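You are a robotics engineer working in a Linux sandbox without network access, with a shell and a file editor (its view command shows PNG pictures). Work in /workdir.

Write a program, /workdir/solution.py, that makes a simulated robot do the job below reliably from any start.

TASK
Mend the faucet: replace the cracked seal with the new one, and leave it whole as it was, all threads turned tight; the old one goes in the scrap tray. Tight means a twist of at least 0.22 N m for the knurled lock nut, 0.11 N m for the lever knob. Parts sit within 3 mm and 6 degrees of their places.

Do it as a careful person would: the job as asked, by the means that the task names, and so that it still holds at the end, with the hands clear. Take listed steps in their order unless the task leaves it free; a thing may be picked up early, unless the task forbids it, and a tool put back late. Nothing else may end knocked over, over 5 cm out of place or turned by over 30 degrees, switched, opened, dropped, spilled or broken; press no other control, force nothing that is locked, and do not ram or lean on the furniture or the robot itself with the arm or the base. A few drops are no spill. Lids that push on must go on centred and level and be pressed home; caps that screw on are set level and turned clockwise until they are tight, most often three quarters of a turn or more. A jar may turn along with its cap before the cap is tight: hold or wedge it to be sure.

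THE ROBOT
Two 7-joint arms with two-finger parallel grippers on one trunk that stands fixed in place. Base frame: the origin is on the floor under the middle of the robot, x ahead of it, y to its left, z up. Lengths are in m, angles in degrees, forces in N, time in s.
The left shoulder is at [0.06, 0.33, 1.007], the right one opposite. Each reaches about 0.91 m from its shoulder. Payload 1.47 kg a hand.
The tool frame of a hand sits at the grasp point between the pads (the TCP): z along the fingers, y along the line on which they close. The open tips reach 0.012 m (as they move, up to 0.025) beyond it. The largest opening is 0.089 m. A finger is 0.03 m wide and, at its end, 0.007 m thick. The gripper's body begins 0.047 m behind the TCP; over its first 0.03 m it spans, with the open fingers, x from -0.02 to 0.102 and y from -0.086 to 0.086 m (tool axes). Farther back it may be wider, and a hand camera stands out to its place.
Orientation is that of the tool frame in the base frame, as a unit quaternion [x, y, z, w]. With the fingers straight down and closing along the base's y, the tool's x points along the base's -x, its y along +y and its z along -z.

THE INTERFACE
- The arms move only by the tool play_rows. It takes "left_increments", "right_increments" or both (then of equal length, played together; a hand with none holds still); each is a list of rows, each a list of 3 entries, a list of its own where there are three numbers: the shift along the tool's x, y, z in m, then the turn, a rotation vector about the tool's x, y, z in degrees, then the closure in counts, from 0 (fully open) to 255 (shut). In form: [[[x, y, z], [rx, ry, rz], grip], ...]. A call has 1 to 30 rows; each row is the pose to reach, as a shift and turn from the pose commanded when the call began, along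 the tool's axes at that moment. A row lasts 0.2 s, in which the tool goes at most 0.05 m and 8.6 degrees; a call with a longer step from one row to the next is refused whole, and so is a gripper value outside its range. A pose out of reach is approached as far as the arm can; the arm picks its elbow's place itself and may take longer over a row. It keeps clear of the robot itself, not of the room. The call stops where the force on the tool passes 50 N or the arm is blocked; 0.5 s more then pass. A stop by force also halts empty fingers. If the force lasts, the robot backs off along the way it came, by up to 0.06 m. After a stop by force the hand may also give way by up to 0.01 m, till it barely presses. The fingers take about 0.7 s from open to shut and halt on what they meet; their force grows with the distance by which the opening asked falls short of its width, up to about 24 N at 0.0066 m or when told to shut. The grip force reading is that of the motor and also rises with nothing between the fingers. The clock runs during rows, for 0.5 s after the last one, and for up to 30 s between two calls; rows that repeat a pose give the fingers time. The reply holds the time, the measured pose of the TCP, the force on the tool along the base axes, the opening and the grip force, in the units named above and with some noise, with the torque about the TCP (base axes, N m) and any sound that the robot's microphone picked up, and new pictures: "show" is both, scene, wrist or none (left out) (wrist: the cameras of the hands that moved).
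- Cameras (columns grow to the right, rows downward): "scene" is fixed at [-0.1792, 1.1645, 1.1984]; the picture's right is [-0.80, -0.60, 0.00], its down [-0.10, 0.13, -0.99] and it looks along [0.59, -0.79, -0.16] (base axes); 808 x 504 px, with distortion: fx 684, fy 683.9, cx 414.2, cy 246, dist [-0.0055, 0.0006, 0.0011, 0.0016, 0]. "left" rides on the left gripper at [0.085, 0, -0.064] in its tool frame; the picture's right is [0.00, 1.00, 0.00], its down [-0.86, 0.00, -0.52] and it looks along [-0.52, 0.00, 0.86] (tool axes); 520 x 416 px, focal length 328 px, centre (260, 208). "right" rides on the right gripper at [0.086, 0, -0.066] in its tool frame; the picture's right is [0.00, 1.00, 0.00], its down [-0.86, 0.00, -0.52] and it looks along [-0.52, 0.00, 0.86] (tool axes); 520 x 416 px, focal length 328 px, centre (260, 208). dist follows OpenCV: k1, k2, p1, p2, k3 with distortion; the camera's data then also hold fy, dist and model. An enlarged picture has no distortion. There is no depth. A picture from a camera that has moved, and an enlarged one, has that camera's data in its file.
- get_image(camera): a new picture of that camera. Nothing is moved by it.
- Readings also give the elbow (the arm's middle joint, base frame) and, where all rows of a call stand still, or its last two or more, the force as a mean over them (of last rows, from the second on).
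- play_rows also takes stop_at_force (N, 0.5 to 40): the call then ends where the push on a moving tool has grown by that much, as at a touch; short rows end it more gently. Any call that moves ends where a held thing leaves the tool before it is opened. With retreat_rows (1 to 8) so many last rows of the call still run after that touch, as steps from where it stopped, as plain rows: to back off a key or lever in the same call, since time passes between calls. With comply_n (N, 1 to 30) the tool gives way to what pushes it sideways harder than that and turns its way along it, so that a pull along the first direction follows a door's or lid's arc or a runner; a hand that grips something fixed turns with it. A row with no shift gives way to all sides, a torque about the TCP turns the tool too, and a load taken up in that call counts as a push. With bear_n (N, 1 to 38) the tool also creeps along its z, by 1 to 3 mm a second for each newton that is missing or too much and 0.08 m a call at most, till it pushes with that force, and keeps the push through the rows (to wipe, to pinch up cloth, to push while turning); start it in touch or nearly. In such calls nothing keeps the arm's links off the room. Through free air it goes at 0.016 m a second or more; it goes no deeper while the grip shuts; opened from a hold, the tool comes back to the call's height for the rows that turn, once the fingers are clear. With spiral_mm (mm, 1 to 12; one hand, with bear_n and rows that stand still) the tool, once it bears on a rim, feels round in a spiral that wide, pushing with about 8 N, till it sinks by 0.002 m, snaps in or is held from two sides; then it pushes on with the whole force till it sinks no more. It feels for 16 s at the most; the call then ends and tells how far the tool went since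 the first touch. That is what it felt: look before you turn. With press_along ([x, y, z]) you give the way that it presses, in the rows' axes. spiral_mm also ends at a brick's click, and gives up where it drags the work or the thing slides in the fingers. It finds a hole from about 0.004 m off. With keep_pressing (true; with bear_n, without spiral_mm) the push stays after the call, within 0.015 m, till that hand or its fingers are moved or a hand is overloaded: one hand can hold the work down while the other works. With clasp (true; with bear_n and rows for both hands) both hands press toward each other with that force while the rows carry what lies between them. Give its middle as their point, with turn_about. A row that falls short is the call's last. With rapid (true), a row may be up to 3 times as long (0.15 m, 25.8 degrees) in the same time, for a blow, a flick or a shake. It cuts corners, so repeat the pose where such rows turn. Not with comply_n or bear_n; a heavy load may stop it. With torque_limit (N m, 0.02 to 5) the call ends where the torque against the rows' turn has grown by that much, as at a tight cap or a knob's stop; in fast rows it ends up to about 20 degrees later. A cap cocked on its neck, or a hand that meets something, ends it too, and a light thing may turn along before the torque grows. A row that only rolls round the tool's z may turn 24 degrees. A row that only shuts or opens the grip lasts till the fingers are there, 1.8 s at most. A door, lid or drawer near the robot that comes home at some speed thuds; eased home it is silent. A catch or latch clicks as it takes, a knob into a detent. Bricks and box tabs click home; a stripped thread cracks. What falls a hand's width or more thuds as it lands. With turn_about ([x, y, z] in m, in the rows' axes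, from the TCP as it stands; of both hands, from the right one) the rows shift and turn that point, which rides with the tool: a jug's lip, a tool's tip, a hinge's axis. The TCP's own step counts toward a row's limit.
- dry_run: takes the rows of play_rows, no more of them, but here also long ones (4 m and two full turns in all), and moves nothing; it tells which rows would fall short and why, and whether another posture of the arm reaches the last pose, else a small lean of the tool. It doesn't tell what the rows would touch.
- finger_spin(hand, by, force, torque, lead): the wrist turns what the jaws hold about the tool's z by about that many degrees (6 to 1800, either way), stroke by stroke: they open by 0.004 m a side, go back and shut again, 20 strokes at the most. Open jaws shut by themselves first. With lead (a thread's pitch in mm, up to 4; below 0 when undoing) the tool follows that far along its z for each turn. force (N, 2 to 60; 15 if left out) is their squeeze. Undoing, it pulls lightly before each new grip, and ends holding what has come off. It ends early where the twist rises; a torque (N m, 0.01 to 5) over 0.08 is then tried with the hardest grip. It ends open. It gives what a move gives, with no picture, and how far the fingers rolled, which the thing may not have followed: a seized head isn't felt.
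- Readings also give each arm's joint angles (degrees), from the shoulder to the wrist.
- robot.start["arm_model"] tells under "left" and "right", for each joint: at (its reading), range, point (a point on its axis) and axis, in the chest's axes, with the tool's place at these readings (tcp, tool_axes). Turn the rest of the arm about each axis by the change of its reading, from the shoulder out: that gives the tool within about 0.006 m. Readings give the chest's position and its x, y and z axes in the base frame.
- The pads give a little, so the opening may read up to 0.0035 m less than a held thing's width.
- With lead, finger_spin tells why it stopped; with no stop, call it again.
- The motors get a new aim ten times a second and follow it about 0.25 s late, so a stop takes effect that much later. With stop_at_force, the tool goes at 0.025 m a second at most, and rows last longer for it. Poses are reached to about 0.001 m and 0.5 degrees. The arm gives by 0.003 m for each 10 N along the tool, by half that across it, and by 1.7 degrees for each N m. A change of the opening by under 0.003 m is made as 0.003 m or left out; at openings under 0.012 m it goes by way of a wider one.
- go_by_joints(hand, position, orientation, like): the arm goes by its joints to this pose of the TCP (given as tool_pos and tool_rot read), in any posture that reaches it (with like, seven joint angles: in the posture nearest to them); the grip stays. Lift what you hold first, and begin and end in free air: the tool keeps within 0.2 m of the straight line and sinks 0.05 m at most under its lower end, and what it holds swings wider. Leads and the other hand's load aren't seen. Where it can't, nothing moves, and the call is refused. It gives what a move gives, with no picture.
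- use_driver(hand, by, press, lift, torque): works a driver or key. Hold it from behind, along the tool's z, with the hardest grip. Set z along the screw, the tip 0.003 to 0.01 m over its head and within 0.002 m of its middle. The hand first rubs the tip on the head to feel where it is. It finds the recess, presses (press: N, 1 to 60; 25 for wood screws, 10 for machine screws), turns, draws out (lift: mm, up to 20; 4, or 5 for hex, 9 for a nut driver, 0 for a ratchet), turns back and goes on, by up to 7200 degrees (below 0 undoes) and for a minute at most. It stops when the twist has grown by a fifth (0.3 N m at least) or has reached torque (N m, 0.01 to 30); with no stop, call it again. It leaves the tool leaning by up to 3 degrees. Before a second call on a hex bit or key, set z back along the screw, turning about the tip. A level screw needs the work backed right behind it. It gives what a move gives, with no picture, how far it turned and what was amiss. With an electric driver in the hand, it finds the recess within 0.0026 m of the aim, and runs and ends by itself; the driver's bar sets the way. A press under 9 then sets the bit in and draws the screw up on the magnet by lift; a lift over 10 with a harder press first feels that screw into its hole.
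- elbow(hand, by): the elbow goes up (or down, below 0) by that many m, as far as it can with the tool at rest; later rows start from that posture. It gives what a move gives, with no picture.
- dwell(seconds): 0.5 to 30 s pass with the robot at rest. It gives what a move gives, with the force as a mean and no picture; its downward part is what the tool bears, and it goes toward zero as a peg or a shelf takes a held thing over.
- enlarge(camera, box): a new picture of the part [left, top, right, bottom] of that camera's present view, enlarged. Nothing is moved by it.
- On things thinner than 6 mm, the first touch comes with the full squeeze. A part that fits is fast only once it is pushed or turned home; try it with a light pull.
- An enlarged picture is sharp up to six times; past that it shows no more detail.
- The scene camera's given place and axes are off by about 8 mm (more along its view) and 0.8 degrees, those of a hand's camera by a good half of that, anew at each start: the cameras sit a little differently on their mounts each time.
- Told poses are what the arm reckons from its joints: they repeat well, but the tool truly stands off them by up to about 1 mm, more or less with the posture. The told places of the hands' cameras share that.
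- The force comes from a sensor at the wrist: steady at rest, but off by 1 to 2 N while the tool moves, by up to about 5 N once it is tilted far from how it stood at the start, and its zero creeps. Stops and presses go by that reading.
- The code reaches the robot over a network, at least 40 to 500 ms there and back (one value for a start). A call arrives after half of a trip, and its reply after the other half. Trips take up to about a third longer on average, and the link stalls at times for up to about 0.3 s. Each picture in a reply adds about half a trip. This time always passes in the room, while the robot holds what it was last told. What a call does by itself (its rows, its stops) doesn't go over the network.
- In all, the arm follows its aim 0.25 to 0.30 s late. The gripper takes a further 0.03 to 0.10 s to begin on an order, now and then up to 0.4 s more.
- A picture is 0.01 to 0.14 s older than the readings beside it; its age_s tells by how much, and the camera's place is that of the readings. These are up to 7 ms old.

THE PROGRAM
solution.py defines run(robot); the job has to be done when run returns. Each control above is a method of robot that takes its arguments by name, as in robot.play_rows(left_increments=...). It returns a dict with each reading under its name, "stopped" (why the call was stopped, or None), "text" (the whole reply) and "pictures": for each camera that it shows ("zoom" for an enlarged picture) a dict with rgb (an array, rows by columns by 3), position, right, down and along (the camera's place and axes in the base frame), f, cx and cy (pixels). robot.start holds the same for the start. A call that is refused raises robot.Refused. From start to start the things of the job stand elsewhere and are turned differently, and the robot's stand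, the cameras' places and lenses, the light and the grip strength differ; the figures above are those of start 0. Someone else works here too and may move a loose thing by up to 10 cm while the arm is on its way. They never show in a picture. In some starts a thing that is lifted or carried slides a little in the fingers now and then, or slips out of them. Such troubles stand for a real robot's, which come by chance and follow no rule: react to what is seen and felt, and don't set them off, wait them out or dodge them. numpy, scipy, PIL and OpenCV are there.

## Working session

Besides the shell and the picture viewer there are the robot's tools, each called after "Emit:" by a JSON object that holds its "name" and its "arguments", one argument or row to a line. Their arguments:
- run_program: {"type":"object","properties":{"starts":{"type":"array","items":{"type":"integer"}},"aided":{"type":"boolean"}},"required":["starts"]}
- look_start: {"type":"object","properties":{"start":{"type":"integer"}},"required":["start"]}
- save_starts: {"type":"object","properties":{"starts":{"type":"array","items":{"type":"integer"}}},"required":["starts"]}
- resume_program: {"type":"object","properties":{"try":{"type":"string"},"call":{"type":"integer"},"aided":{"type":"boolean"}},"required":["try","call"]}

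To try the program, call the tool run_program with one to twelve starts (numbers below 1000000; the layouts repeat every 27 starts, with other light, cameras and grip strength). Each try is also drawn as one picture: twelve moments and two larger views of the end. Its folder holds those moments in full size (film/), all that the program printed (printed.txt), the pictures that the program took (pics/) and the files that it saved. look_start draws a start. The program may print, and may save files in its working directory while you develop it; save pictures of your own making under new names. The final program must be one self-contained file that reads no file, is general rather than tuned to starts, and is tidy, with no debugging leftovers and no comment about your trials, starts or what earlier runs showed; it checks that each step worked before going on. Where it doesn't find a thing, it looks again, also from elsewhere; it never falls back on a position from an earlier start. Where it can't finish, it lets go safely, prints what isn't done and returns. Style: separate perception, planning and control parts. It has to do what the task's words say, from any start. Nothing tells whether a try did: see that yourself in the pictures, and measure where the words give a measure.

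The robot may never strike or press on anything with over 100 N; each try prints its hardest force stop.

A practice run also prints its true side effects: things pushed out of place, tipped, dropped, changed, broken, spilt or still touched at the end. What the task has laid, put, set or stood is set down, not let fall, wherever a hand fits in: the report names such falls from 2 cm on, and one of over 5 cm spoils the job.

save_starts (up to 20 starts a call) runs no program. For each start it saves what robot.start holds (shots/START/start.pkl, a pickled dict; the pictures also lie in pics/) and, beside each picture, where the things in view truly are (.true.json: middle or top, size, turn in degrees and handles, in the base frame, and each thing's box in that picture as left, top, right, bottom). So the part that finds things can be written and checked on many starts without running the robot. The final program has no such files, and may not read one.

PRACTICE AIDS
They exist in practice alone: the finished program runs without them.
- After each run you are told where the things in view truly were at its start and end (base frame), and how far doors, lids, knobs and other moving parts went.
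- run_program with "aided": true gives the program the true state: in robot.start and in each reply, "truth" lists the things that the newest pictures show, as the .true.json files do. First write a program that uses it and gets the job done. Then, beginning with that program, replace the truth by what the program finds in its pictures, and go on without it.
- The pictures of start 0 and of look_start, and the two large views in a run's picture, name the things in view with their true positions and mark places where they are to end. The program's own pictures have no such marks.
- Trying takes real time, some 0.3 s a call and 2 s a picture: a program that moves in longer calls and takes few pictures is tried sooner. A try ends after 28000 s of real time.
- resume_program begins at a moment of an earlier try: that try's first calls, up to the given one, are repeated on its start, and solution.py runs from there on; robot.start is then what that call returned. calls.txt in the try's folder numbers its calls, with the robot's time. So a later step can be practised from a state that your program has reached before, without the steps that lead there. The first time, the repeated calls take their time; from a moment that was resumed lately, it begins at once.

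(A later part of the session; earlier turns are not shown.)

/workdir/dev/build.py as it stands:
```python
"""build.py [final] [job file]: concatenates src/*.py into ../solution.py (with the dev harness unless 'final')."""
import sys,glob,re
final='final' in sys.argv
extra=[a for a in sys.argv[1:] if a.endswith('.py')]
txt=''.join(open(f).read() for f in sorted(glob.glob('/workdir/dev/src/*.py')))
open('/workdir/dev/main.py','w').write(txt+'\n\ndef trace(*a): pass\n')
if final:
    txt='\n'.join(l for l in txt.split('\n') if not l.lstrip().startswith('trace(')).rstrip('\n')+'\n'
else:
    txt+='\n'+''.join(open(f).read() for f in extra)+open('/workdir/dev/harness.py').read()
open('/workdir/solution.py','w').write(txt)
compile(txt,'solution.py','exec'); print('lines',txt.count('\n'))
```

Emit:
{"name": "run_program", "arguments": {
  "starts": [26,105,218,69,70,41,44,46,47,49,50,52]
}}

```text
start 26: the program ran to its end; ended at 1801 s after 891 calls; force stops 0; side effects: none; picture: runs/057_start26/film.png
truly, at the start (base frame, m): new seal middle [0.777, 0.291, 0.744], turned -146.0 degrees; swivel spout middle [0.641, 0.288, 0.868], turned -70.0 degrees; blue top seal middle [0.67, 0.21, 0.871], turned -90.0 degrees; glide ring middle [0.67, 0.21, 0.88], turned -90.0 degrees; dome cover middle [0.67, 0.21, 0.905], turned -90.0 degrees; faucet lever middle [0.67, 0.179, 0.923], turned -90.0 degrees; knurled lock nut middle [0.67, 0.21, 0.891], turned -90.0 degrees; lever knob middle [0.67, 0.21, 0.943], turned -90.0 degrees; cracked seal middle [0.67, 0.21, 0.812], turned -90.0 degrees; scrap tray top [0.641, -0.007, 0.743], turned 81.0 degrees
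truly, at the end (base frame, m): new seal middle [0.669, 0.21, 0.812], turned 155.0 degrees; swivel spout middle [0.642, 0.289, 0.868], turned -71.0 degrees; blue top seal middle [0.67, 0.21, 0.871], turned -92.0 degrees; glide ring middle [0.67, 0.209, 0.88], turned -91.0 degrees; dome cover middle [0.67, 0.21, 0.905], turned 12.0 degrees; faucet lever middle [0.67, 0.179, 0.923], turned -90.0 degrees; knurled lock nut middle [0.67, 0.21, 0.891], turned -49.0 degrees; lever knob middle [0.67, 0.21, 0.943], turned -163.0 degrees; cracked seal middle [0.64, -0.007, 0.748], turned 151.0 degrees; scrap tray top [0.642, -0.007, 0.743], turned 80.0 degrees; scrap tray middle [0.642, -0.007, 0.754], turned 80.0 degrees; cabinet floor panel middle [0.605, -0.522, 0.749], turned -90.0 degrees
The faucet is mended.

start 105: the program ran to its end; ended at 1949 s after 834 calls; force stops 0; side effects: none; picture: runs/057_start105/film.png
truly, at the start (base frame, m): new seal middle [0.589, 0.321, 0.744], turned 175.0 degrees; swivel spout middle [0.568, 0.41, 0.868], turned -25.0 degrees; blue top seal middle [0.644, 0.375, 0.871], turned -45.0 degrees; glide ring middle [0.644, 0.375, 0.88], turned -45.0 degrees; dome cover middle [0.644, 0.375, 0.905], turned -45.0 degrees; faucet lever middle [0.666, 0.352, 0.923], turned -45.0 degrees; knurled lock nut middle [0.644, 0.375, 0.891], turned -45.0 degrees; lever knob middle [0.644, 0.375, 0.943], turned -45.0 degrees; cracked seal middle [0.644, 0.375, 0.812], turned -45.0 degrees; scrap tray top [0.696, 0.218, 0.743], turned -64.0 degrees
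truly, at the end (base frame, m): new seal middle [0.643, 0.375, 0.812], turned 12.0 degrees; swivel spout middle [0.568, 0.41, 0.868], turned -25.0 degrees; blue top seal middle [0.644, 0.374, 0.871], turned -49.0 degrees; glide ring middle [0.644, 0.374, 0.88], turned -44.0 degrees; dome cover middle [0.644, 0.374, 0.905], turned -46.0 degrees; faucet lever middle [0.666, 0.352, 0.923], turned -45.0 degrees; knurled lock nut middle [0.644, 0.375, 0.891], turned 62.0 degrees; lever knob middle [0.644, 0.375, 0.943], turned 76.0 degrees; cracked seal middle [0.695, 0.214, 0.748], turned -65.0 degrees; scrap tray top [0.696, 0.218, 0.743], turned -64.0 degrees; scrap tray middle [0.696, 0.218, 0.754], turned -64.0 degrees; faucet leaflet middle [0.962, 0.434, 0.873], turned -42.0 degrees
The faucet is mended.

start 218: the program ran to its end; ended at 1450 s after 683 calls; force stops 0; side effects: none; picture: runs/057_start218/film.png
truly, at the start (base frame, m): new seal middle [0.627, 0.015, 0.744], turned -108.0 degrees; swivel spout middle [0.568, 0.198, 0.868], turned -25.0 degrees; blue top seal middle [0.643, 0.163, 0.871], turned -45.0 degrees; glide ring middle [0.643, 0.163, 0.88], turned -45.0 degrees; dome cover middle [0.643, 0.163, 0.905], turned -45.0 degrees; faucet lever middle [0.666, 0.14, 0.923], turned -45.0 degrees; knurled lock nut middle [0.643, 0.163, 0.891], turned -45.0 degrees; lever knob middle [0.643, 0.163, 0.943], turned -45.0 degrees; cracked seal middle [0.643, 0.163, 0.812], turned -45.0 degrees; scrap tray top [0.827, -0.057, 0.743], turned -45.0 degrees
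truly, at the end (base frame, m): new seal middle [0.643, 0.162, 0.812], turned -10.0 degrees; swivel spout middle [0.568, 0.197, 0.868], turned -25.0 degrees; blue top seal middle [0.644, 0.162, 0.871], turned -46.0 degrees; glide ring middle [0.644, 0.162, 0.88], turned -46.0 degrees; dome cover middle [0.643, 0.163, 0.905], turned -45.0 degrees; faucet lever middle [0.666, 0.14, 0.923], turned -46.0 degrees; knurled lock nut middle [0.643, 0.163, 0.891], turned 73.0 degrees; lever knob middle [0.643, 0.163, 0.943], turned -105.0 degrees; cracked seal middle [0.825, -0.056, 0.748], turned -96.0 degrees; scrap tray top [0.828, -0.056, 0.743], turned -45.0 degrees; faucet leaflet middle [0.91, 0.271, 0.873], turned -54.0 degrees; scrap tray middle [0.828, -0.056, 0.754], turned -45.0 degrees
The faucet is mended.

start 69: the program ran to its end; ended at 900 s after 457 calls; force stops 0; side effects: none; picture: runs/057_start69/film.png
truly, at the start (base frame, m): new seal middle [0.687, 0.191, 0.744], turned -164.0 degrees; swivel spout middle [0.568, 0.127, 0.868], turned -25.0 degrees; blue top seal middle [0.643, 0.092, 0.871], turned -45.0 degrees; glide ring middle [0.643, 0.092, 0.88], turned -45.0 degrees; dome cover middle [0.643, 0.092, 0.905], turned -45.0 degrees; faucet lever middle [0.666, 0.07, 0.923], turned -45.0 degrees; knurled lock nut middle [0.643, 0.092, 0.891], turned -45.0 degrees; lever knob middle [0.643, 0.092, 0.943], turned -45.0 degrees; cracked seal middle [0.643, 0.092, 0.812], turned -45.0 degrees; scrap tray top [0.827, -0.127, 0.743], turned -45.0 degrees
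truly, at the end (base frame, m): new seal middle [0.687, 0.191, 0.744], turned -164.0 degrees; swivel spout middle [0.597, 0.349, 0.802], turned -85.0 degrees; glide ring middle [0.554, -0.092, 0.744], turned -62.0 degrees; dome cover middle [0.667, 0.373, 0.747], turned -19.0 degrees; faucet lever middle [0.465, 0.037, 0.751], turned -79.0 degrees; lever knob middle [0.539, -0.011, 0.75], turned -150.0 degrees; cracked seal middle [0.817, -0.132, 0.748], turned -3.0 degrees; scrap tray top [0.827, -0.127, 0.743], turned -45.0 degrees; scrap tray middle [0.827, -0.127, 0.754], turned -45.0 degrees; leg socket middle [0.903, -0.25, 0.762], turned 45.0 degrees; leg socket middle [0.831, -0.322, 0.762], turned 45.0 degrees; toe kick clip middle [0.983, -0.174, 0.75], turned -57.0 degrees; leg socket middle [0.961, -0.308, 0.762], turned 45.0 degrees; toe kick clip middle [1.038, -0.229, 0.75], turned -37.0 degrees; leg socket middle [0.889, -0.38, 0.762], turned 45.0 degrees; faucet leaflet middle [0.918, 0.208, 0.873], turned -39.0 degrees
Stopped: the arm does not reach its goal. Not done: put the cracked seal in the scrap tray; fit the new seal; put back the spout and its top seal; put back the glide ring; put back the knurled lock nut; put back the dome cover; put back the faucet lever; put back the lever knob; take the hand clear.

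start 70: the program ran to its end; ended at 388 s after 183 calls; force stops 0; side effects: none; picture: runs/057_start70/film.png
truly, at the start (base frame, m): new seal middle [0.578, 0.068, 0.744], turned -108.0 degrees; swivel spout middle [0.568, 0.198, 0.868], turned -25.0 degrees; blue top seal middle [0.643, 0.163, 0.871], turned -45.0 degrees; glide ring middle [0.643, 0.163, 0.88], turned -45.0 degrees; dome cover middle [0.644, 0.162, 0.905], turned -45.0 degrees; faucet lever middle [0.666, 0.14, 0.923], turned -45.0 degrees; knurled lock nut middle [0.644, 0.162, 0.891], turned -45.0 degrees; lever knob middle [0.644, 0.162, 0.943], turned -45.0 degrees; cracked seal middle [0.644, 0.162, 0.812], turned -45.0 degrees; scrap tray top [0.827, -0.057, 0.743], turned -45.0 degrees
truly, at the end (base frame, m): new seal middle [0.578, 0.068, 0.744], turned -108.0 degrees; swivel spout middle [0.568, 0.198, 0.868], turned -25.0 degrees; blue top seal middle [0.643, 0.163, 0.871], turned -45.0 degrees; glide ring middle [0.643, 0.163, 0.88], turned -45.0 degrees; dome cover middle [0.644, 0.162, 0.905], turned -45.0 degrees; faucet lever middle [0.655, -0.091, 0.751], turned -13.0 degrees; knurled lock nut middle [0.644, 0.162, 0.891], turned -45.0 degrees; lever knob middle [0.476, 0.09, 0.75], turned 27.0 degrees; cracked seal middle [0.644, 0.162, 0.812], turned -45.0 degrees; scrap tray top [0.827, -0.057, 0.743], turned -45.0 degrees; scrap tray middle [0.827, -0.057, 0.754], turned -45.0 degrees; leg socket middle [0.831, -0.251, 0.762], turned 45.0 degrees; leg socket middle [0.903, -0.179, 0.762], turned 45.0 degrees; faucet leaflet middle [0.909, 0.214, 0.873], turned -45.0 degrees; toe kick clip middle [0.983, -0.104, 0.75], turned -57.0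 degrees; leg socket middle [0.961, -0.237, 0.762], turned 45.0 degrees
Stopped: the arm does not reach its goal. Not done: take off the dome cover; take off the knurled lock nut; take off the glide ring; set the spout and its top seal on the peg; put the cracked seal in the scrap tray; fit the new seal; put back the spout and its top seal; put back the glide ring; put back the knurled lock nut; put back the dome cover; put back the faucet lever; put back the lever knob; take the hand clear.

start 41: the program ran to its end; ended at 1709 s after 691 calls; force stops 0; side effects: none; picture: runs/057_start41/film.png
truly, at the start (base frame, m): new seal middle [0.485, 0.059, 0.744], turned 28.0 degrees; swivel spout middle [0.641, 0.138, 0.868], turned -70.0 degrees; blue top seal middle [0.67, 0.06, 0.871], turned -90.0 degrees; glide ring middle [0.67, 0.06, 0.88], turned -90.0 degrees; dome cover middle [0.67, 0.06, 0.905], turned -90.0 degrees; faucet lever middle [0.67, 0.029, 0.923], turned -90.0 degrees; knurled lock nut middle [0.67, 0.06, 0.891], turned -90.0 degrees; lever knob middle [0.67, 0.06, 0.943], turned -90.0 degrees; cracked seal middle [0.67, 0.06, 0.812], turned -90.0 degrees; scrap tray top [0.542, -0.115, 0.743], turned 76.0 degrees; scrap tray middle [0.542, -0.115, 0.754], turned 76.0 degrees
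truly, at the end (base frame, m): new seal middle [0.669, 0.06, 0.813], turned 94.0 degrees; swivel spout middle [0.642, 0.138, 0.868], turned -70.0 degrees; blue top seal middle [0.67, 0.059, 0.871], turned -91.0 degrees; glide ring middle [0.67, 0.059, 0.88], turned -106.0 degrees; dome cover middle [0.67, 0.06, 0.905], turned -90.0 degrees; faucet lever middle [0.67, 0.028, 0.923], turned -90.0 degrees; knurled lock nut middle [0.67, 0.06, 0.891], turned 130.0 degrees; lever knob middle [0.67, 0.06, 0.943], turned -164.0 degrees; cracked seal middle [0.543, -0.113, 0.748], turned 149.0 degrees; scrap tray top [0.543, -0.115, 0.743], turned 76.0 degrees; scrap tray middle [0.543, -0.115, 0.754], turned 76.0 degrees; faucet leaflet middle [0.916, -0.084, 0.873], turned -96.0 degrees; leg socket middle [0.51, -0.447, 0.762], turned 0.0 degrees; cabinet floor panel middle [0.605, -0.672, 0.749], turned -90.0 degrees; leg socket middle [0.51, -0.365, 0.762], turned 0.0 degrees; leg socket middle [0.612, -0.447, 0.762], turned 0.0 degrees
The faucet is mended.

start 44: the program ran to its end; ended at 939 s after 494 calls; force stops 0; side effects: none; picture: runs/057_start44/film.png
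truly, at the start (base frame, m): new seal middle [0.602, 0.139, 0.744], turned -26.0 degrees; swivel spout middle [0.691, 0.338, 0.868], turned -70.0 degrees; blue top seal middle [0.72, 0.26, 0.871], turned -90.0 degrees; glide ring middle [0.72, 0.26, 0.88], turned -90.0 degrees; dome cover middle [0.72, 0.26, 0.905], turned -90.0 degrees; faucet lever middle [0.72, 0.229, 0.923], turned -90.0 degrees; knurled lock nut middle [0.72, 0.26, 0.891], turned -90.0 degrees; lever knob middle [0.72, 0.26, 0.943], turned -90.0 degrees; cracked seal middle [0.72, 0.26, 0.812], turned -90.0 degrees; scrap tray top [0.695, -0.025, 0.743], turned -90.0 degrees
truly, at the end (base frame, m): new seal middle [0.602, 0.139, 0.744], turned -26.0 degrees; swivel spout middle [0.732, 0.42, 0.801], turned -7.0 degrees; blue top seal middle [0.813, 0.407, 0.872], turned -41.0 degrees; glide ring middle [0.551, 0.029, 0.744], turned -113.0 degrees; dome cover middle [0.569, 0.493, 0.747], turned -67.0 degrees; faucet lever middle [0.564, 0.331, 0.751], turned 28.0 degrees; knurled lock nut middle [0.68, 0.541, 0.746], turned 19.0 degrees; lever knob middle [0.568, 0.237, 0.75], turned 179.0 degrees; cracked seal middle [0.72, 0.26, 0.812], turned -89.0 degrees
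Stopped: the spout cannot be gripped. Not done: set the spout and its top seal on the peg; put the cracked seal in the scrap tray; fit the new seal; put back the spout and its top seal; put back the glide ring; put back the knurled lock nut; put back the dome cover; put back the faucet lever; put back the lever knob; take the hand clear.

start 46: the program ran to its end; ended at 1457 s after 681 calls; force stops 0; side effects: none; picture: runs/057_start46/film.png
truly, at the start (base frame, m): new seal middle [0.656, 0.041, 0.744], turned -95.0 degrees; swivel spout middle [0.641, 0.288, 0.868], turned -70.0 degrees; blue top seal middle [0.67, 0.21, 0.871], turned -90.0 degrees; glide ring middle [0.67, 0.21, 0.88], turned -90.0 degrees; dome cover middle [0.67, 0.21, 0.905], turned -90.0 degrees; faucet lever middle [0.67, 0.179, 0.923], turned -90.0 degrees; knurled lock nut middle [0.67, 0.21, 0.891], turned -90.0 degrees; lever knob middle [0.67, 0.21, 0.943], turned -90.0 degrees; cracked seal middle [0.67, 0.21, 0.812], turned -90.0 degrees; scrap tray top [0.645, -0.075, 0.743], turned -90.0 degrees
truly, at the end (base frame, m): swivel spout middle [0.642, 0.289, 0.868], turned -71.0 degrees; glide ring middle [0.67, 0.209, 0.88], turned -92.0 degrees; dome cover middle [0.67, 0.209, 0.905], turned -106.0 degrees; faucet lever middle [0.67, 0.178, 0.923], turned -90.0 degrees; knurled lock nut middle [0.67, 0.21, 0.891], turned 27.0 degrees; lever knob middle [0.67, 0.21, 0.943], turned -144.0 degrees; cracked seal middle [0.645, -0.074, 0.748], turned 145.0 degrees; scrap tray top [0.645, -0.075, 0.743], turned -90.0 degrees; cabinet floor panel middle [0.605, -0.522, 0.749], turned -90.0 degrees; scrap tray middle [0.645, -0.075, 0.754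], turned -90.0 degrees
The faucet is mended.

start 47: the program ran to its end; ended at 1404 s after 707 calls; force stops 0; side effects: none; picture: runs/057_start47/film.png
truly, at the start (base frame, m): new seal middle [0.593, -0.026, 0.744], turned -154.0 degrees; swivel spout middle [0.568, 0.198, 0.868], turned -25.0 degrees; blue top seal middle [0.643, 0.163, 0.871], turned -45.0 degrees; glide ring middle [0.643, 0.163, 0.88], turned -45.0 degrees; dome cover middle [0.644, 0.162, 0.905], turned -45.0 degrees; faucet lever middle [0.666, 0.14, 0.923], turned -45.0 degrees; knurled lock nut middle [0.644, 0.162, 0.891], turned -45.0 degrees; lever knob middle [0.644, 0.162, 0.943], turned -45.0 degrees; cracked seal middle [0.644, 0.162, 0.812], turned -45.0 degrees; scrap tray top [0.827, -0.057, 0.743], turned -45.0 degrees
truly, at the end (base frame, m): new seal middle [0.643, 0.162, 0.812], turned -81.0 degrees; swivel spout middle [0.568, 0.199, 0.868], turned -26.0 degrees; blue top seal middle [0.643, 0.162, 0.871], turned -49.0 degrees; glide ring middle [0.644, 0.162, 0.88], turned -43.0 degrees; dome cover middle [0.644, 0.162, 0.905], turned -46.0 degrees; faucet lever middle [0.666, 0.141, 0.923], turned -45.0 degrees; knurled lock nut middle [0.644, 0.162, 0.891], turned 72.0 degrees; lever knob middle [0.644, 0.162, 0.943], turned -101.0 degrees; cracked seal middle [0.825, -0.055, 0.748], turned -110.0 degrees; scrap tray top [0.827, -0.057, 0.743], turned -45.0 degrees; scrap tray middle [0.827, -0.057, 0.754], turned -45.0 degrees
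The faucet is mended.

start 49: the program ran to its end; ended at 1494 s after 740 calls; force stops 0; side effects: none; picture: runs/057_start49/film.png
truly, at the start (base frame, m): new seal middle [0.663, 0.394, 0.744], turned -119.0 degrees; swivel spout middle [0.641, 0.288, 0.868], turned -70.0 degrees; blue top seal middle [0.67, 0.21, 0.871], turned -90.0 degrees; glide ring middle [0.67, 0.21, 0.88], turned -90.0 degrees; dome cover middle [0.67, 0.21, 0.905], turned -90.0 degrees; faucet lever middle [0.67, 0.179, 0.923], turned -90.0 degrees; knurled lock nut middle [0.67, 0.21, 0.891], turned -90.0 degrees; lever knob middle [0.67, 0.21, 0.943], turned -90.0 degrees; cracked seal middle [0.67, 0.21, 0.812], turned -90.0 degrees; scrap tray top [0.645, -0.075, 0.743], turned -90.0 degrees
truly, at the end (base frame, m): swivel spout middle [0.642, 0.288, 0.868], turned -70.0 degrees; glide ring middle [0.67, 0.209, 0.88], turned -89.0 degrees; dome cover middle [0.67, 0.21, 0.905], turned -91.0 degrees; faucet lever middle [0.671, 0.179, 0.923], turned -89.0 degrees; knurled lock nut middle [0.67, 0.21, 0.891], turned 15.0 degrees; lever knob middle [0.67, 0.21, 0.943], turned -145.0 degrees; cracked seal middle [0.646, -0.075, 0.748], turned -122.0 degrees; scrap tray top [0.645, -0.075, 0.743], turned -90.0 degrees; cabinet floor panel middle [0.605, -0.522, 0.749], turned -90.0 degrees; scrap tray middle [0.645, -0.075, 0.754], turned -90.0 degrees; cabinet leg middle [0.655, -0.742, 0.787], turned -90.0 degrees
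The faucet is mended.

start 50: the program ran to its end; ended at 1861 s after 756 calls; force stops 0; side effects: none; picture: runs/057_start50/film.png
truly, at the start (base frame, m): new seal middle [0.713, -0.101, 0.744], turned -95.0 degrees; swivel spout middle [0.641, 0.188, 0.868], turned -70.0 degrees; blue top seal middle [0.67, 0.11, 0.871], turned -90.0 degrees; glide ring middle [0.67, 0.11, 0.88], turned -90.0 degrees; dome cover middle [0.67, 0.11, 0.905], turned -90.0 degrees; faucet lever middle [0.67, 0.079, 0.923], turned -90.0 degrees; knurled lock nut middle [0.67, 0.11, 0.891], turned -90.0 degrees; lever knob middle [0.67, 0.11, 0.943], turned -90.0 degrees; cracked seal middle [0.67, 0.11, 0.812], turned -90.0 degrees; scrap tray top [0.574, -0.115, 0.743], turned -46.0 degrees; leg socket middle [0.51, -0.315, 0.762], turned 0.0 degrees; scrap tray middle [0.574, -0.115, 0.754], turned -46.0 degrees
truly, at the end (base frame, m): new seal middle [0.67, 0.11, 0.812], turned 74.0 degrees; swivel spout middle [0.642, 0.189, 0.868], turned -71.0 degrees; blue top seal middle [0.67, 0.11, 0.871], turned -92.0 degrees; glide ring middle [0.67, 0.109, 0.88], turned -111.0 degrees; dome cover middle [0.67, 0.109, 0.905], turned -38.0 degrees; faucet lever middle [0.67, 0.078, 0.923], turned -90.0 degrees; knurled lock nut middle [0.67, 0.11, 0.891], turned 22.0 degrees; lever knob middle [0.67, 0.11, 0.943], turned -149.0 degrees; cracked seal middle [0.573, -0.114, 0.748], turned 148.0 degrees; scrap tray top [0.574, -0.115, 0.743], turned -46.0 degrees; scrap tray middle [0.574, -0.115, 0.754], turned -46.0 degrees; leg socket middle [0.51, -0.397, 0.762], turned 0.0 degrees; cabinet floor panel middle [0.605, -0.622, 0.749], turned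 -90.0 degrees
The faucet is mended.

start 52: the program ran to its end; ended at 1576 s after 777 calls; force stops 0; side effects: none; picture: runs/057_start52/film.png
truly, at the start (base frame, m): new seal middle [0.744, 0.043, 0.744], turned 28.0 degrees; swivel spout middle [0.641, 0.238, 0.868], turned -70.0 degrees; blue top seal middle [0.67, 0.16, 0.871], turned -90.0 degrees; glide ring middle [0.67, 0.16, 0.88], turned -90.0 degrees; dome cover middle [0.67, 0.16, 0.905], turned -90.0 degrees; faucet lever middle [0.67, 0.129, 0.923], turned -90.0 degrees; knurled lock nut middle [0.67, 0.16, 0.891], turned -90.0 degrees; lever knob middle [0.67, 0.16, 0.943], turned -90.0 degrees; cracked seal middle [0.67, 0.16, 0.812], turned -90.0 degrees; scrap tray top [0.645, -0.125, 0.743], turned -90.0 degrees
truly, at the end (base frame, m): new seal middle [0.669, 0.16, 0.812], turned 83.0 degrees; swivel spout middle [0.642, 0.238, 0.868], turned -71.0 degrees; blue top seal middle [0.67, 0.159, 0.871], turned -90.0 degrees; glide ring middle [0.67, 0.159, 0.88], turned -88.0 degrees; dome cover middle [0.671, 0.16, 0.905], turned -90.0 degrees; faucet lever middle [0.671, 0.129, 0.923], turned -90.0 degrees; knurled lock nut middle [0.67, 0.16, 0.891], turned 28.0 degrees; lever knob middle [0.67, 0.16, 0.943], turned -147.0 degrees; cracked seal middle [0.644, -0.12, 0.748], turned 152.0 degrees; scrap tray top [0.646, -0.125, 0.743], turned -90.0 degrees; cabinet floor panel middle [0.605, -0.572, 0.749], turned -90.0 degrees; scrap tray middle [0.646, -0.125, 0.754], turned -90.0 degrees; leg socket middle [0.51, -0.347, 0.762], turned 0.0 degrees
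The faucet is mended.
```

View /workdir/runs/057_start70/film.png

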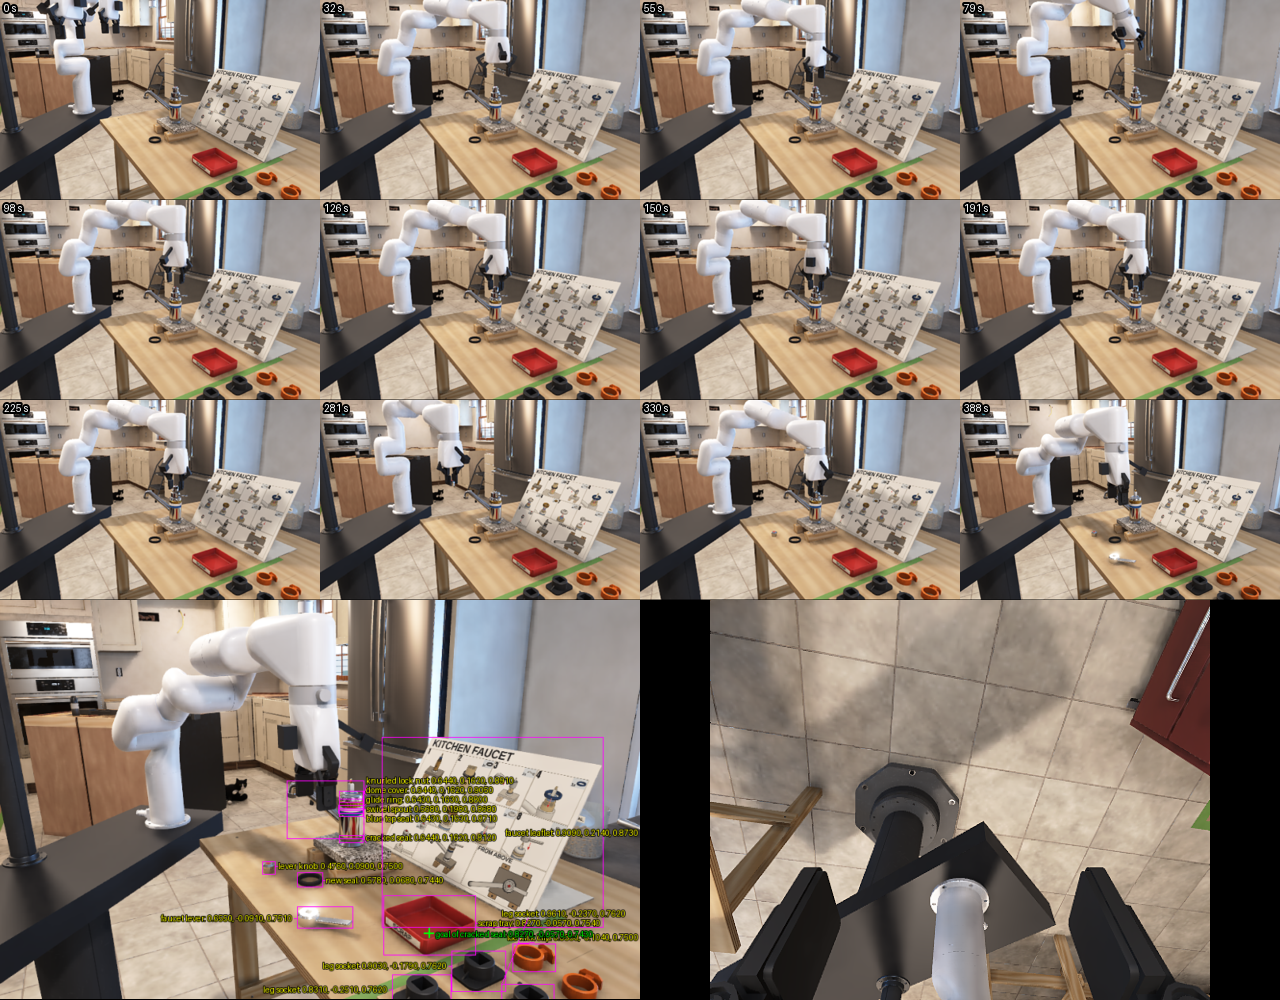

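```bash
cd /workdir; cp -r dev/src dev/src_v057; for s in 70 69 44; do echo == $s; tail -22 runs/057_start$s/calls.txt | awk '{printf "%s:%s:%s ",$1,$2,$4}'; echo; ls runs/057_start$s/pics | grep png | tail -12 | tr '\n' ' '; echo; done; cat dev/mkres.py dev/res_state.py | cut -c1-220
```

```text
== 70
162:351.1:play_rows 163:354.6:play_rows 164:354.9:get_image 165:356.0:enlarge 166:360.6:play_rows 167:363.3:play_rows 168:364.9:play_rows 169:367.0:play_rows 170:367.4:enlarge 171:371.4:play_rows 172:373.1:play_rows 173:374.2:play_rows 174:375.3:play_rows 175:376.5:play_rows 176:377.8:play_rows 177:378.9:play_rows 178:380.2:play_rows 179:381.4:play_rows 180:383.0:play_rows 181:384.5:play_rows 182:385.8:play_rows 183:387.8:play_rows 
021_zoom.png 025_zoom.png 029_zoom.png 041_left.png 045_left.png 049_left.png 160_left.png 166_zoom.png 194_left.png 200_left.png 201_zoom.png 206_zoom.png 
== 69
436:857.1:play_rows 437:858.5:play_rows 438:860.3:play_rows 439:860.6:enlarge 440:862.5:play_rows 441:865.0:play_rows 442:866.4:play_rows 443:869.7:play_rows 444:871.1:play_rows 445:872.7:play_rows 446:874.1:play_rows 447:875.3:play_rows 448:876.7:play_rows 449:878.1:play_rows 450:879.3:play_rows 451:880.5:play_rows 452:881.7:play_rows 453:883.1:play_rows 454:885.0:play_rows 455:891.6:play_rows 456:893.0:play_rows 457:900.0:play_rows 
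385_zoom.png 395_zoom.png 400_left.png 411_zoom.png 431_left.png 438_zoom.png 458_zoom.png 474_right.png 475_zoom.png 479_zoom.png 484_zoom.png 492_zoom.png 
== 44
473:898.3:play_rows 474:898.6:get_image 475:900.6:play_rows 476:903.7:play_rows 477:905.3:play_rows 478:907.0:play_rows 479:908.6:play_rows 480:909.0:get_image 481:910.6:play_rows 482:913.5:play_rows 483:915.2:play_rows 484:916.8:play_rows 485:918.5:play_rows 486:919.9:play_rows 487:920.2:get_image 488:922.1:play_rows 489:924.9:play_rows 490:926.5:play_rows 491:928.0:play_rows 492:936.3:play_rows 493:937.5:play_rows 494:939.3:play_rows 
426_zoom.png 430_left.png 450_zoom.png 453_left.png 475_zoom.png 478_left.png 500_zoom.png 503_left.png 525_zoom.png 528_left.png 534_left.png 541_left.png 
"""mkres.py run call: writes res_state.py (state of that run at the last step boundary <= call) for resume experiments"""
import sys,pickle,base64,glob,zlib
d=glob.glob(f'/workdir/runs/{sys.argv[1]}')[0]; call=int(sys.argv[2]); S=pickle.load(open(d+'/log.pkl','rb'))
start=S['log'][0][2]
if 'arm_model' not in start: raise SystemExit('resumed run')
start={k:v for k,v in start.items() if k!='truth'}
k=max(k for k in S['extra'] if k<=call); state=pickle.loads(S['extra'][k])
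grip=[l[1]['left_increments'][-1][2] for l in S['log'][:call+1] if 'left_increments' in l[1]][-1]
blob=base64.b64encode(zlib.compress(pickle.dumps((start,state,grip)))).decode()
open('res_state.py','w').write('''
def restore(robot):
    import pickle,base64,zlib,types
    start,d,grip=pickle.loads(zlib.decompress(base64.b64decode(%r)))
    for p in start['pictures'].values(): p['rgb']=np.zeros((416,520,3),np.uint8)
    arm=Arm(types.SimpleNamespace(start=start),d['side']); arm.robot=robot; arm.grip=grip
    arm.camera.mount=Pose(*d['mount']); arm.camera.wood=d['wood']
    arm.rest(); arm._resync()
    PARTS={p.name:p for p in (KNOB,LEVER,DOME,NUT,GLIDE,TOP_SEAL,OLD_SEAL,NEW_SEAL,SPOUT)}
    b=Bench(d['foot'],TableMap(d['foot']),*d['yaws'],d['peg'],d['tray'] and Pose(*d['tray']),{PARTS[k]:Pose(*v) for k,v in d['places'].items()})
    b.table.bare=d['bare']; b.table._update()
    idle=Arm(types.SimpleNamespace(start=start),"right"); idle.robot=robot; idle.camera.wood=d["wood"]; idle.rest(); idle._resync()
    repair=Repair(arm,idle,b); steps=repair.steps()
    return repair,steps[[s[0] for s in steps].index(d['step']):]
def play_steps(steps):
    for name,step,*arguments in steps:
        trace('=====',name); step(*arguments)
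'''%blob)
print(d,'step',state['step'],'from call',k,'grip',grip)

def restore(robot):
    import pickle,base64,zlib,types
    start,d,grip=pickle.loads(zlib.decompress(base64.b64decode('eJztmgl4FEUWx6chQQigXLKoCAMCRiQsh4KibkWiNBjuQ1mOnZ1kOpmRycwwByEIGtAkoKNyNKui+LkgagDxwA9RcXvkUFcMX0QUZFEDLGd2JV6sAuL2OWd3T/dMZ2bCvP/HF6q76tV771dVXdWdlGesPNpO
    for p in start['pictures'].values(): p['rgb']=np.zeros((416,520,3),np.uint8)
    arm=Arm(types.SimpleNamespace(start=start),d['side']); arm.robot=robot; arm.grip=grip
    arm.camera.mount=Pose(*d['mount']); arm.camera.wood=d['wood']
    arm.rest(); arm._resync()
    PARTS={p.name:p for p in (KNOB,LEVER,DOME,NUT,GLIDE,TOP_SEAL,OLD_SEAL,NEW_SEAL,SPOUT)}
    b=Bench(d['foot'],TableMap(d['foot']),*d['yaws'],d['peg'],d['tray'] and Pose(*d['tray']),{PARTS[k]:Pose(*v) for k,v in d['places'].items()})
    b.table.bare=d['bare']; b.table._update()
    repair=Repair(arm,b); steps=repair.steps()
    return repair,steps[[s[0] for s in steps].index(d['step']):]
def play_steps(steps):
    for name,step,*arguments in steps:
        trace('=====',name); step(*arguments)
```

View /workdir/runs/057_start69/film.png

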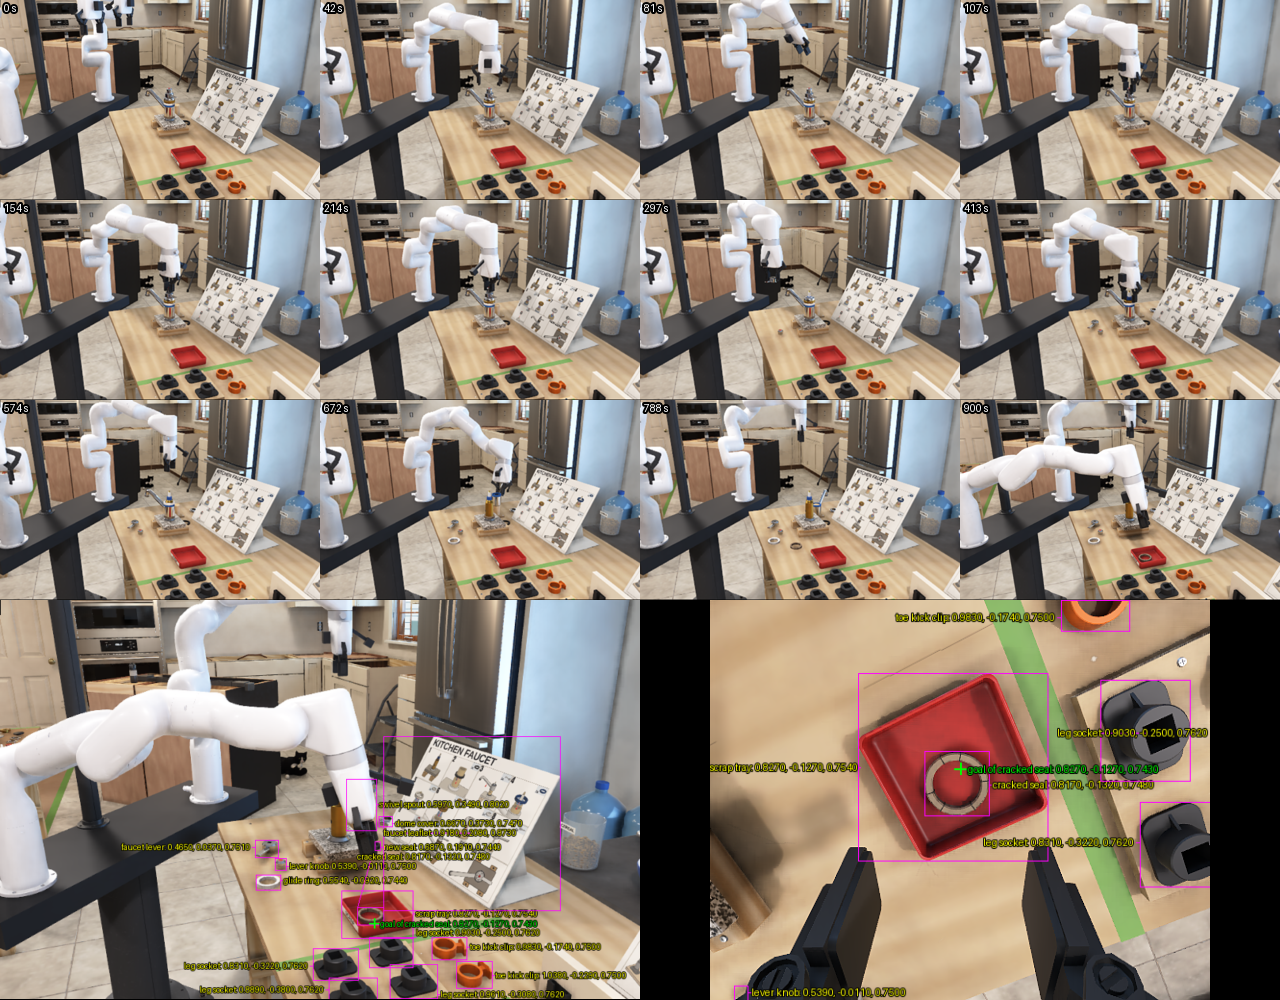

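```bash
cd /workdir; ls runs/057_start44/pics | grep png | tail -24 | tr '\n' ' '; python3 - <<'E'
from PIL import Image, ImageDraw
import glob
fs=sorted(glob.glob('/workdir/runs/057_start44/pics/*.png'))[-20:]
m=Image.new('RGB',(5*320,4*256))
for i,f in enumerate(fs):
    im=Image.open(f).convert('RGB').resize((320,256)); ImageDraw.Draw(im).text((3,3),f.split('/')[-1],fill=(255,255,0)); m.paste(im,((i%5)*320,(i//5)*256))
m.save('/workdir/dev/a.png')
E
```

```text
325_zoom.png 344_left.png 350_zoom.png 356_zoom.png 363_left.png 367_zoom.png 369_zoom.png 375_zoom.png 379_zoom.png 380_zoom.png 401_zoom.png 405_left.png 426_zoom.png 430_left.png 450_zoom.png 453_left.png 475_zoom.png 478_left.png 500_zoom.png 503_left.png 525_zoom.png 528_left.png 534_left.png 541_left.png 
```

View /workdir/dev/a.png

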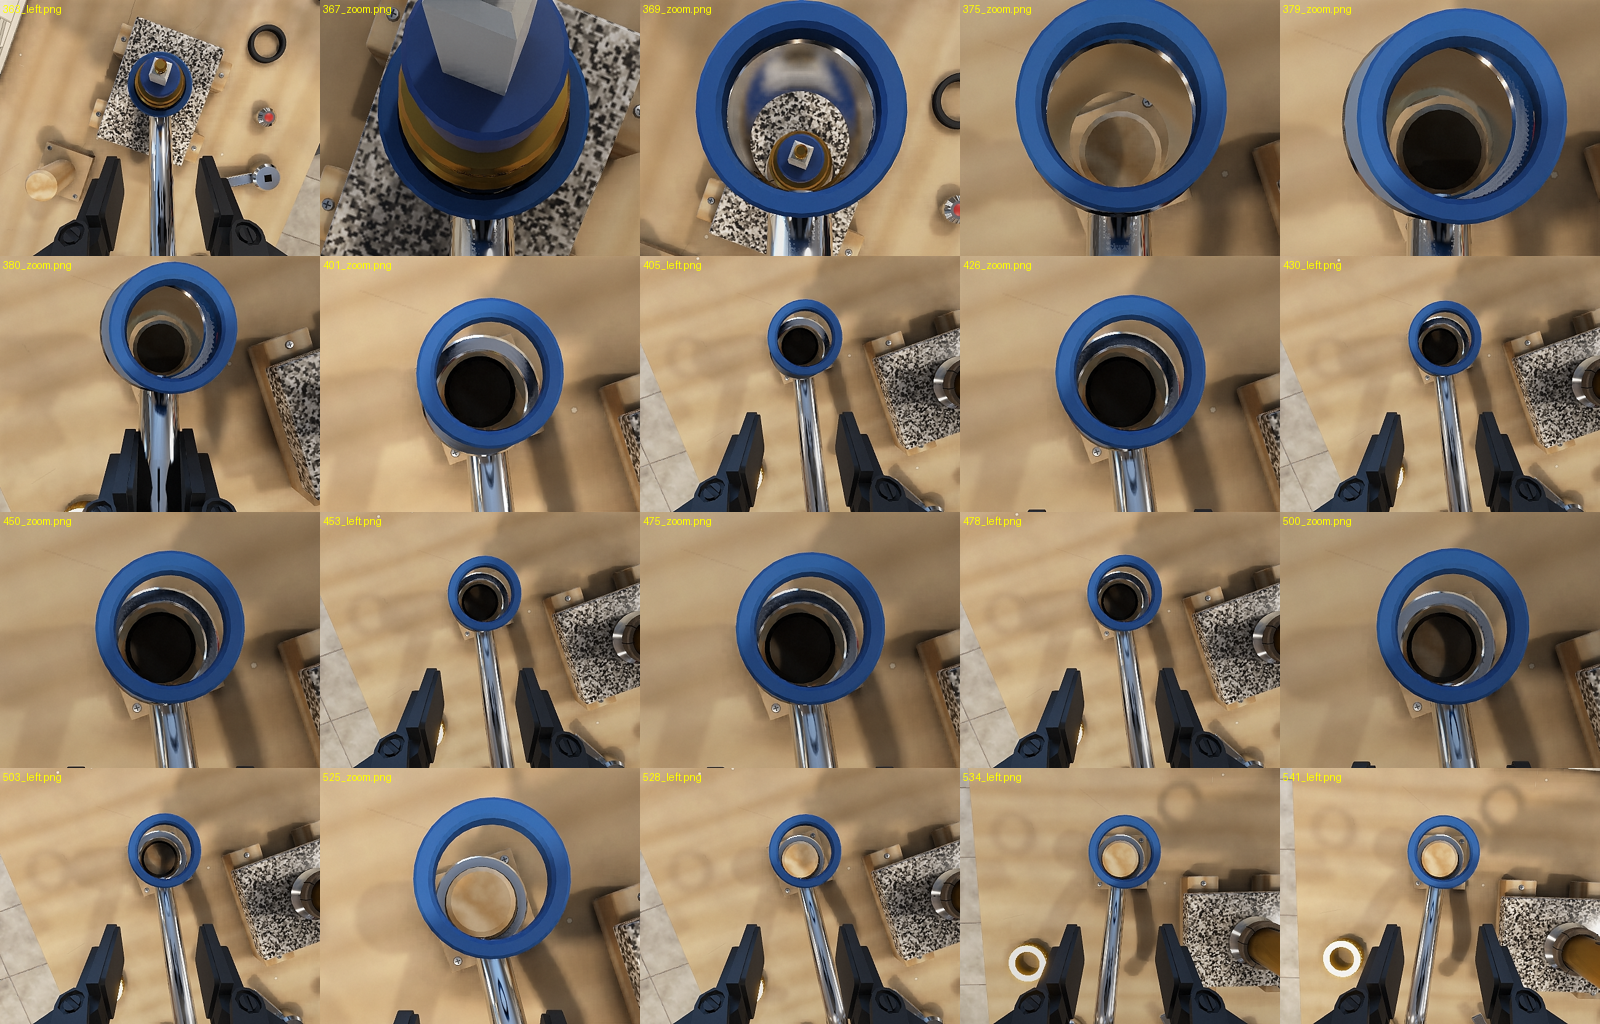

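```bash
cd /workdir/dev; python3 build.py
```

```text
lines 2390
```

Emit:
{"name": "run_program", "arguments": {
  "starts": [69,70,44],
  "aided": true
}}

```text
start 69: the program ran to its end; ended at 831 s after 416 calls; force stops 0; side effects: none; picture: runs/058_start69/film.png
truly, at the start (base frame, m): new seal middle [0.687, 0.191, 0.744], turned -164.0 degrees; swivel spout middle [0.568, 0.127, 0.868], turned -25.0 degrees; blue top seal middle [0.643, 0.092, 0.871], turned -45.0 degrees; glide ring middle [0.643, 0.092, 0.88], turned -45.0 degrees; dome cover middle [0.643, 0.092, 0.905], turned -45.0 degrees; faucet lever middle [0.666, 0.07, 0.923], turned -45.0 degrees; knurled lock nut middle [0.643, 0.092, 0.891], turned -45.0 degrees; lever knob middle [0.643, 0.092, 0.943], turned -45.0 degrees; cracked seal middle [0.643, 0.092, 0.812], turned -45.0 degrees; scrap tray top [0.827, -0.127, 0.743], turned -45.0 degrees
truly, at the end (base frame, m): new seal middle [0.687, 0.191, 0.744], turned -164.0 degrees; swivel spout middle [0.535, 0.218, 0.801], turned 34.0 degrees; glide ring middle [0.556, -0.092, 0.744], turned -63.0 degrees; dome cover middle [0.667, 0.372, 0.747], turned -19.0 degrees; faucet lever middle [0.466, 0.038, 0.751], turned -79.0 degrees; lever knob middle [0.54, -0.012, 0.75], turned -149.0 degrees; cracked seal middle [0.818, -0.13, 0.748], turned -60.0 degrees; scrap tray top [0.828, -0.127, 0.743], turned -45.0 degrees; scrap tray middle [0.828, -0.127, 0.754], turned -45.0 degrees; leg socket middle [0.903, -0.25, 0.762], turned 45.0 degrees; leg socket middle [0.831, -0.322, 0.762], turned 45.0 degrees; toe kick clip middle [0.983, -0.174, 0.75], turned -57.0 degrees; leg socket middle [0.961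, -0.308, 0.762], turned 45.0 degrees; toe kick clip middle [1.038, -0.229, 0.75], turned -37.0 degrees; leg socket middle [0.889, -0.38, 0.762], turned 45.0 degrees; faucet leaflet middle [0.918, 0.208, 0.873], turned -38.0 degrees
Stopped: the arm does not reach its goal. Not done: put the cracked seal in the scrap tray; fit the new seal; put back the spout and its top seal; put back the glide ring; put back the knurled lock nut; put back the dome cover; put back the faucet lever; put back the lever knob; take the hand clear.
calls 416 pics 35 sim 830.6 real 797 cpu 16

start 70: the program ran to its end; ended at 1804 s after 818 calls; force stops 0; side effects: none; picture: runs/058_start70/film.png
truly, at the start (base frame, m): new seal middle [0.578, 0.068, 0.744], turned -108.0 degrees; swivel spout middle [0.568, 0.198, 0.868], turned -25.0 degrees; blue top seal middle [0.643, 0.163, 0.871], turned -45.0 degrees; glide ring middle [0.643, 0.163, 0.88], turned -45.0 degrees; dome cover middle [0.644, 0.162, 0.905], turned -45.0 degrees; faucet lever middle [0.666, 0.14, 0.923], turned -45.0 degrees; knurled lock nut middle [0.644, 0.162, 0.891], turned -45.0 degrees; lever knob middle [0.644, 0.162, 0.943], turned -45.0 degrees; cracked seal middle [0.644, 0.162, 0.812], turned -45.0 degrees; scrap tray top [0.827, -0.057, 0.743], turned -45.0 degrees
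truly, at the end (base frame, m): new seal middle [0.643, 0.163, 0.812], turned -88.0 degrees; swivel spout middle [0.567, 0.196, 0.868], turned -24.0 degrees; blue top seal middle [0.644, 0.162, 0.871], turned -44.0 degrees; glide ring middle [0.644, 0.162, 0.88], turned -44.0 degrees; dome cover middle [0.644, 0.162, 0.905], turned -46.0 degrees; faucet lever middle [0.666, 0.14, 0.923], turned -45.0 degrees; knurled lock nut middle [0.644, 0.162, 0.891], turned 79.0 degrees; lever knob middle [0.644, 0.162, 0.943], turned -102.0 degrees; cracked seal middle [0.826, -0.058, 0.748], turned -111.0 degrees; scrap tray top [0.827, -0.057, 0.743], turned -45.0 degrees; faucet leaflet middle [0.909, 0.214, 0.873], turned -45.0 degrees
The faucet is mended.
calls 818 pics 76 sim 1804.1 real 2032 cpu 29

start 44: the program ran to its end; ended at 1733 s after 780 calls; force stops 0; side effects: none; picture: runs/058_start44/film.png
truly, at the start (base frame, m): new seal middle [0.602, 0.139, 0.744], turned -26.0 degrees; swivel spout middle [0.691, 0.338, 0.868], turned -70.0 degrees; blue top seal middle [0.72, 0.26, 0.871], turned -90.0 degrees; glide ring middle [0.72, 0.26, 0.88], turned -90.0 degrees; dome cover middle [0.72, 0.26, 0.905], turned -90.0 degrees; faucet lever middle [0.72, 0.229, 0.923], turned -90.0 degrees; knurled lock nut middle [0.72, 0.26, 0.891], turned -90.0 degrees; lever knob middle [0.72, 0.26, 0.943], turned -90.0 degrees; cracked seal middle [0.72, 0.26, 0.812], turned -90.0 degrees; scrap tray top [0.695, -0.025, 0.743], turned -90.0 degrees
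truly, at the end (base frame, m): swivel spout middle [0.693, 0.338, 0.868], turned -71.0 degrees; glide ring middle [0.72, 0.259, 0.88], turned -63.0 degrees; dome cover middle [0.72, 0.26, 0.905], turned -95.0 degrees; faucet lever middle [0.721, 0.229, 0.923], turned -89.0 degrees; knurled lock nut middle [0.72, 0.26, 0.891], turned 21.0 degrees; lever knob middle [0.72, 0.26, 0.943], turned -153.0 degrees
The faucet is mended.
calls 780 pics 89 sim 1732.9 real 1752 cpu 37
```

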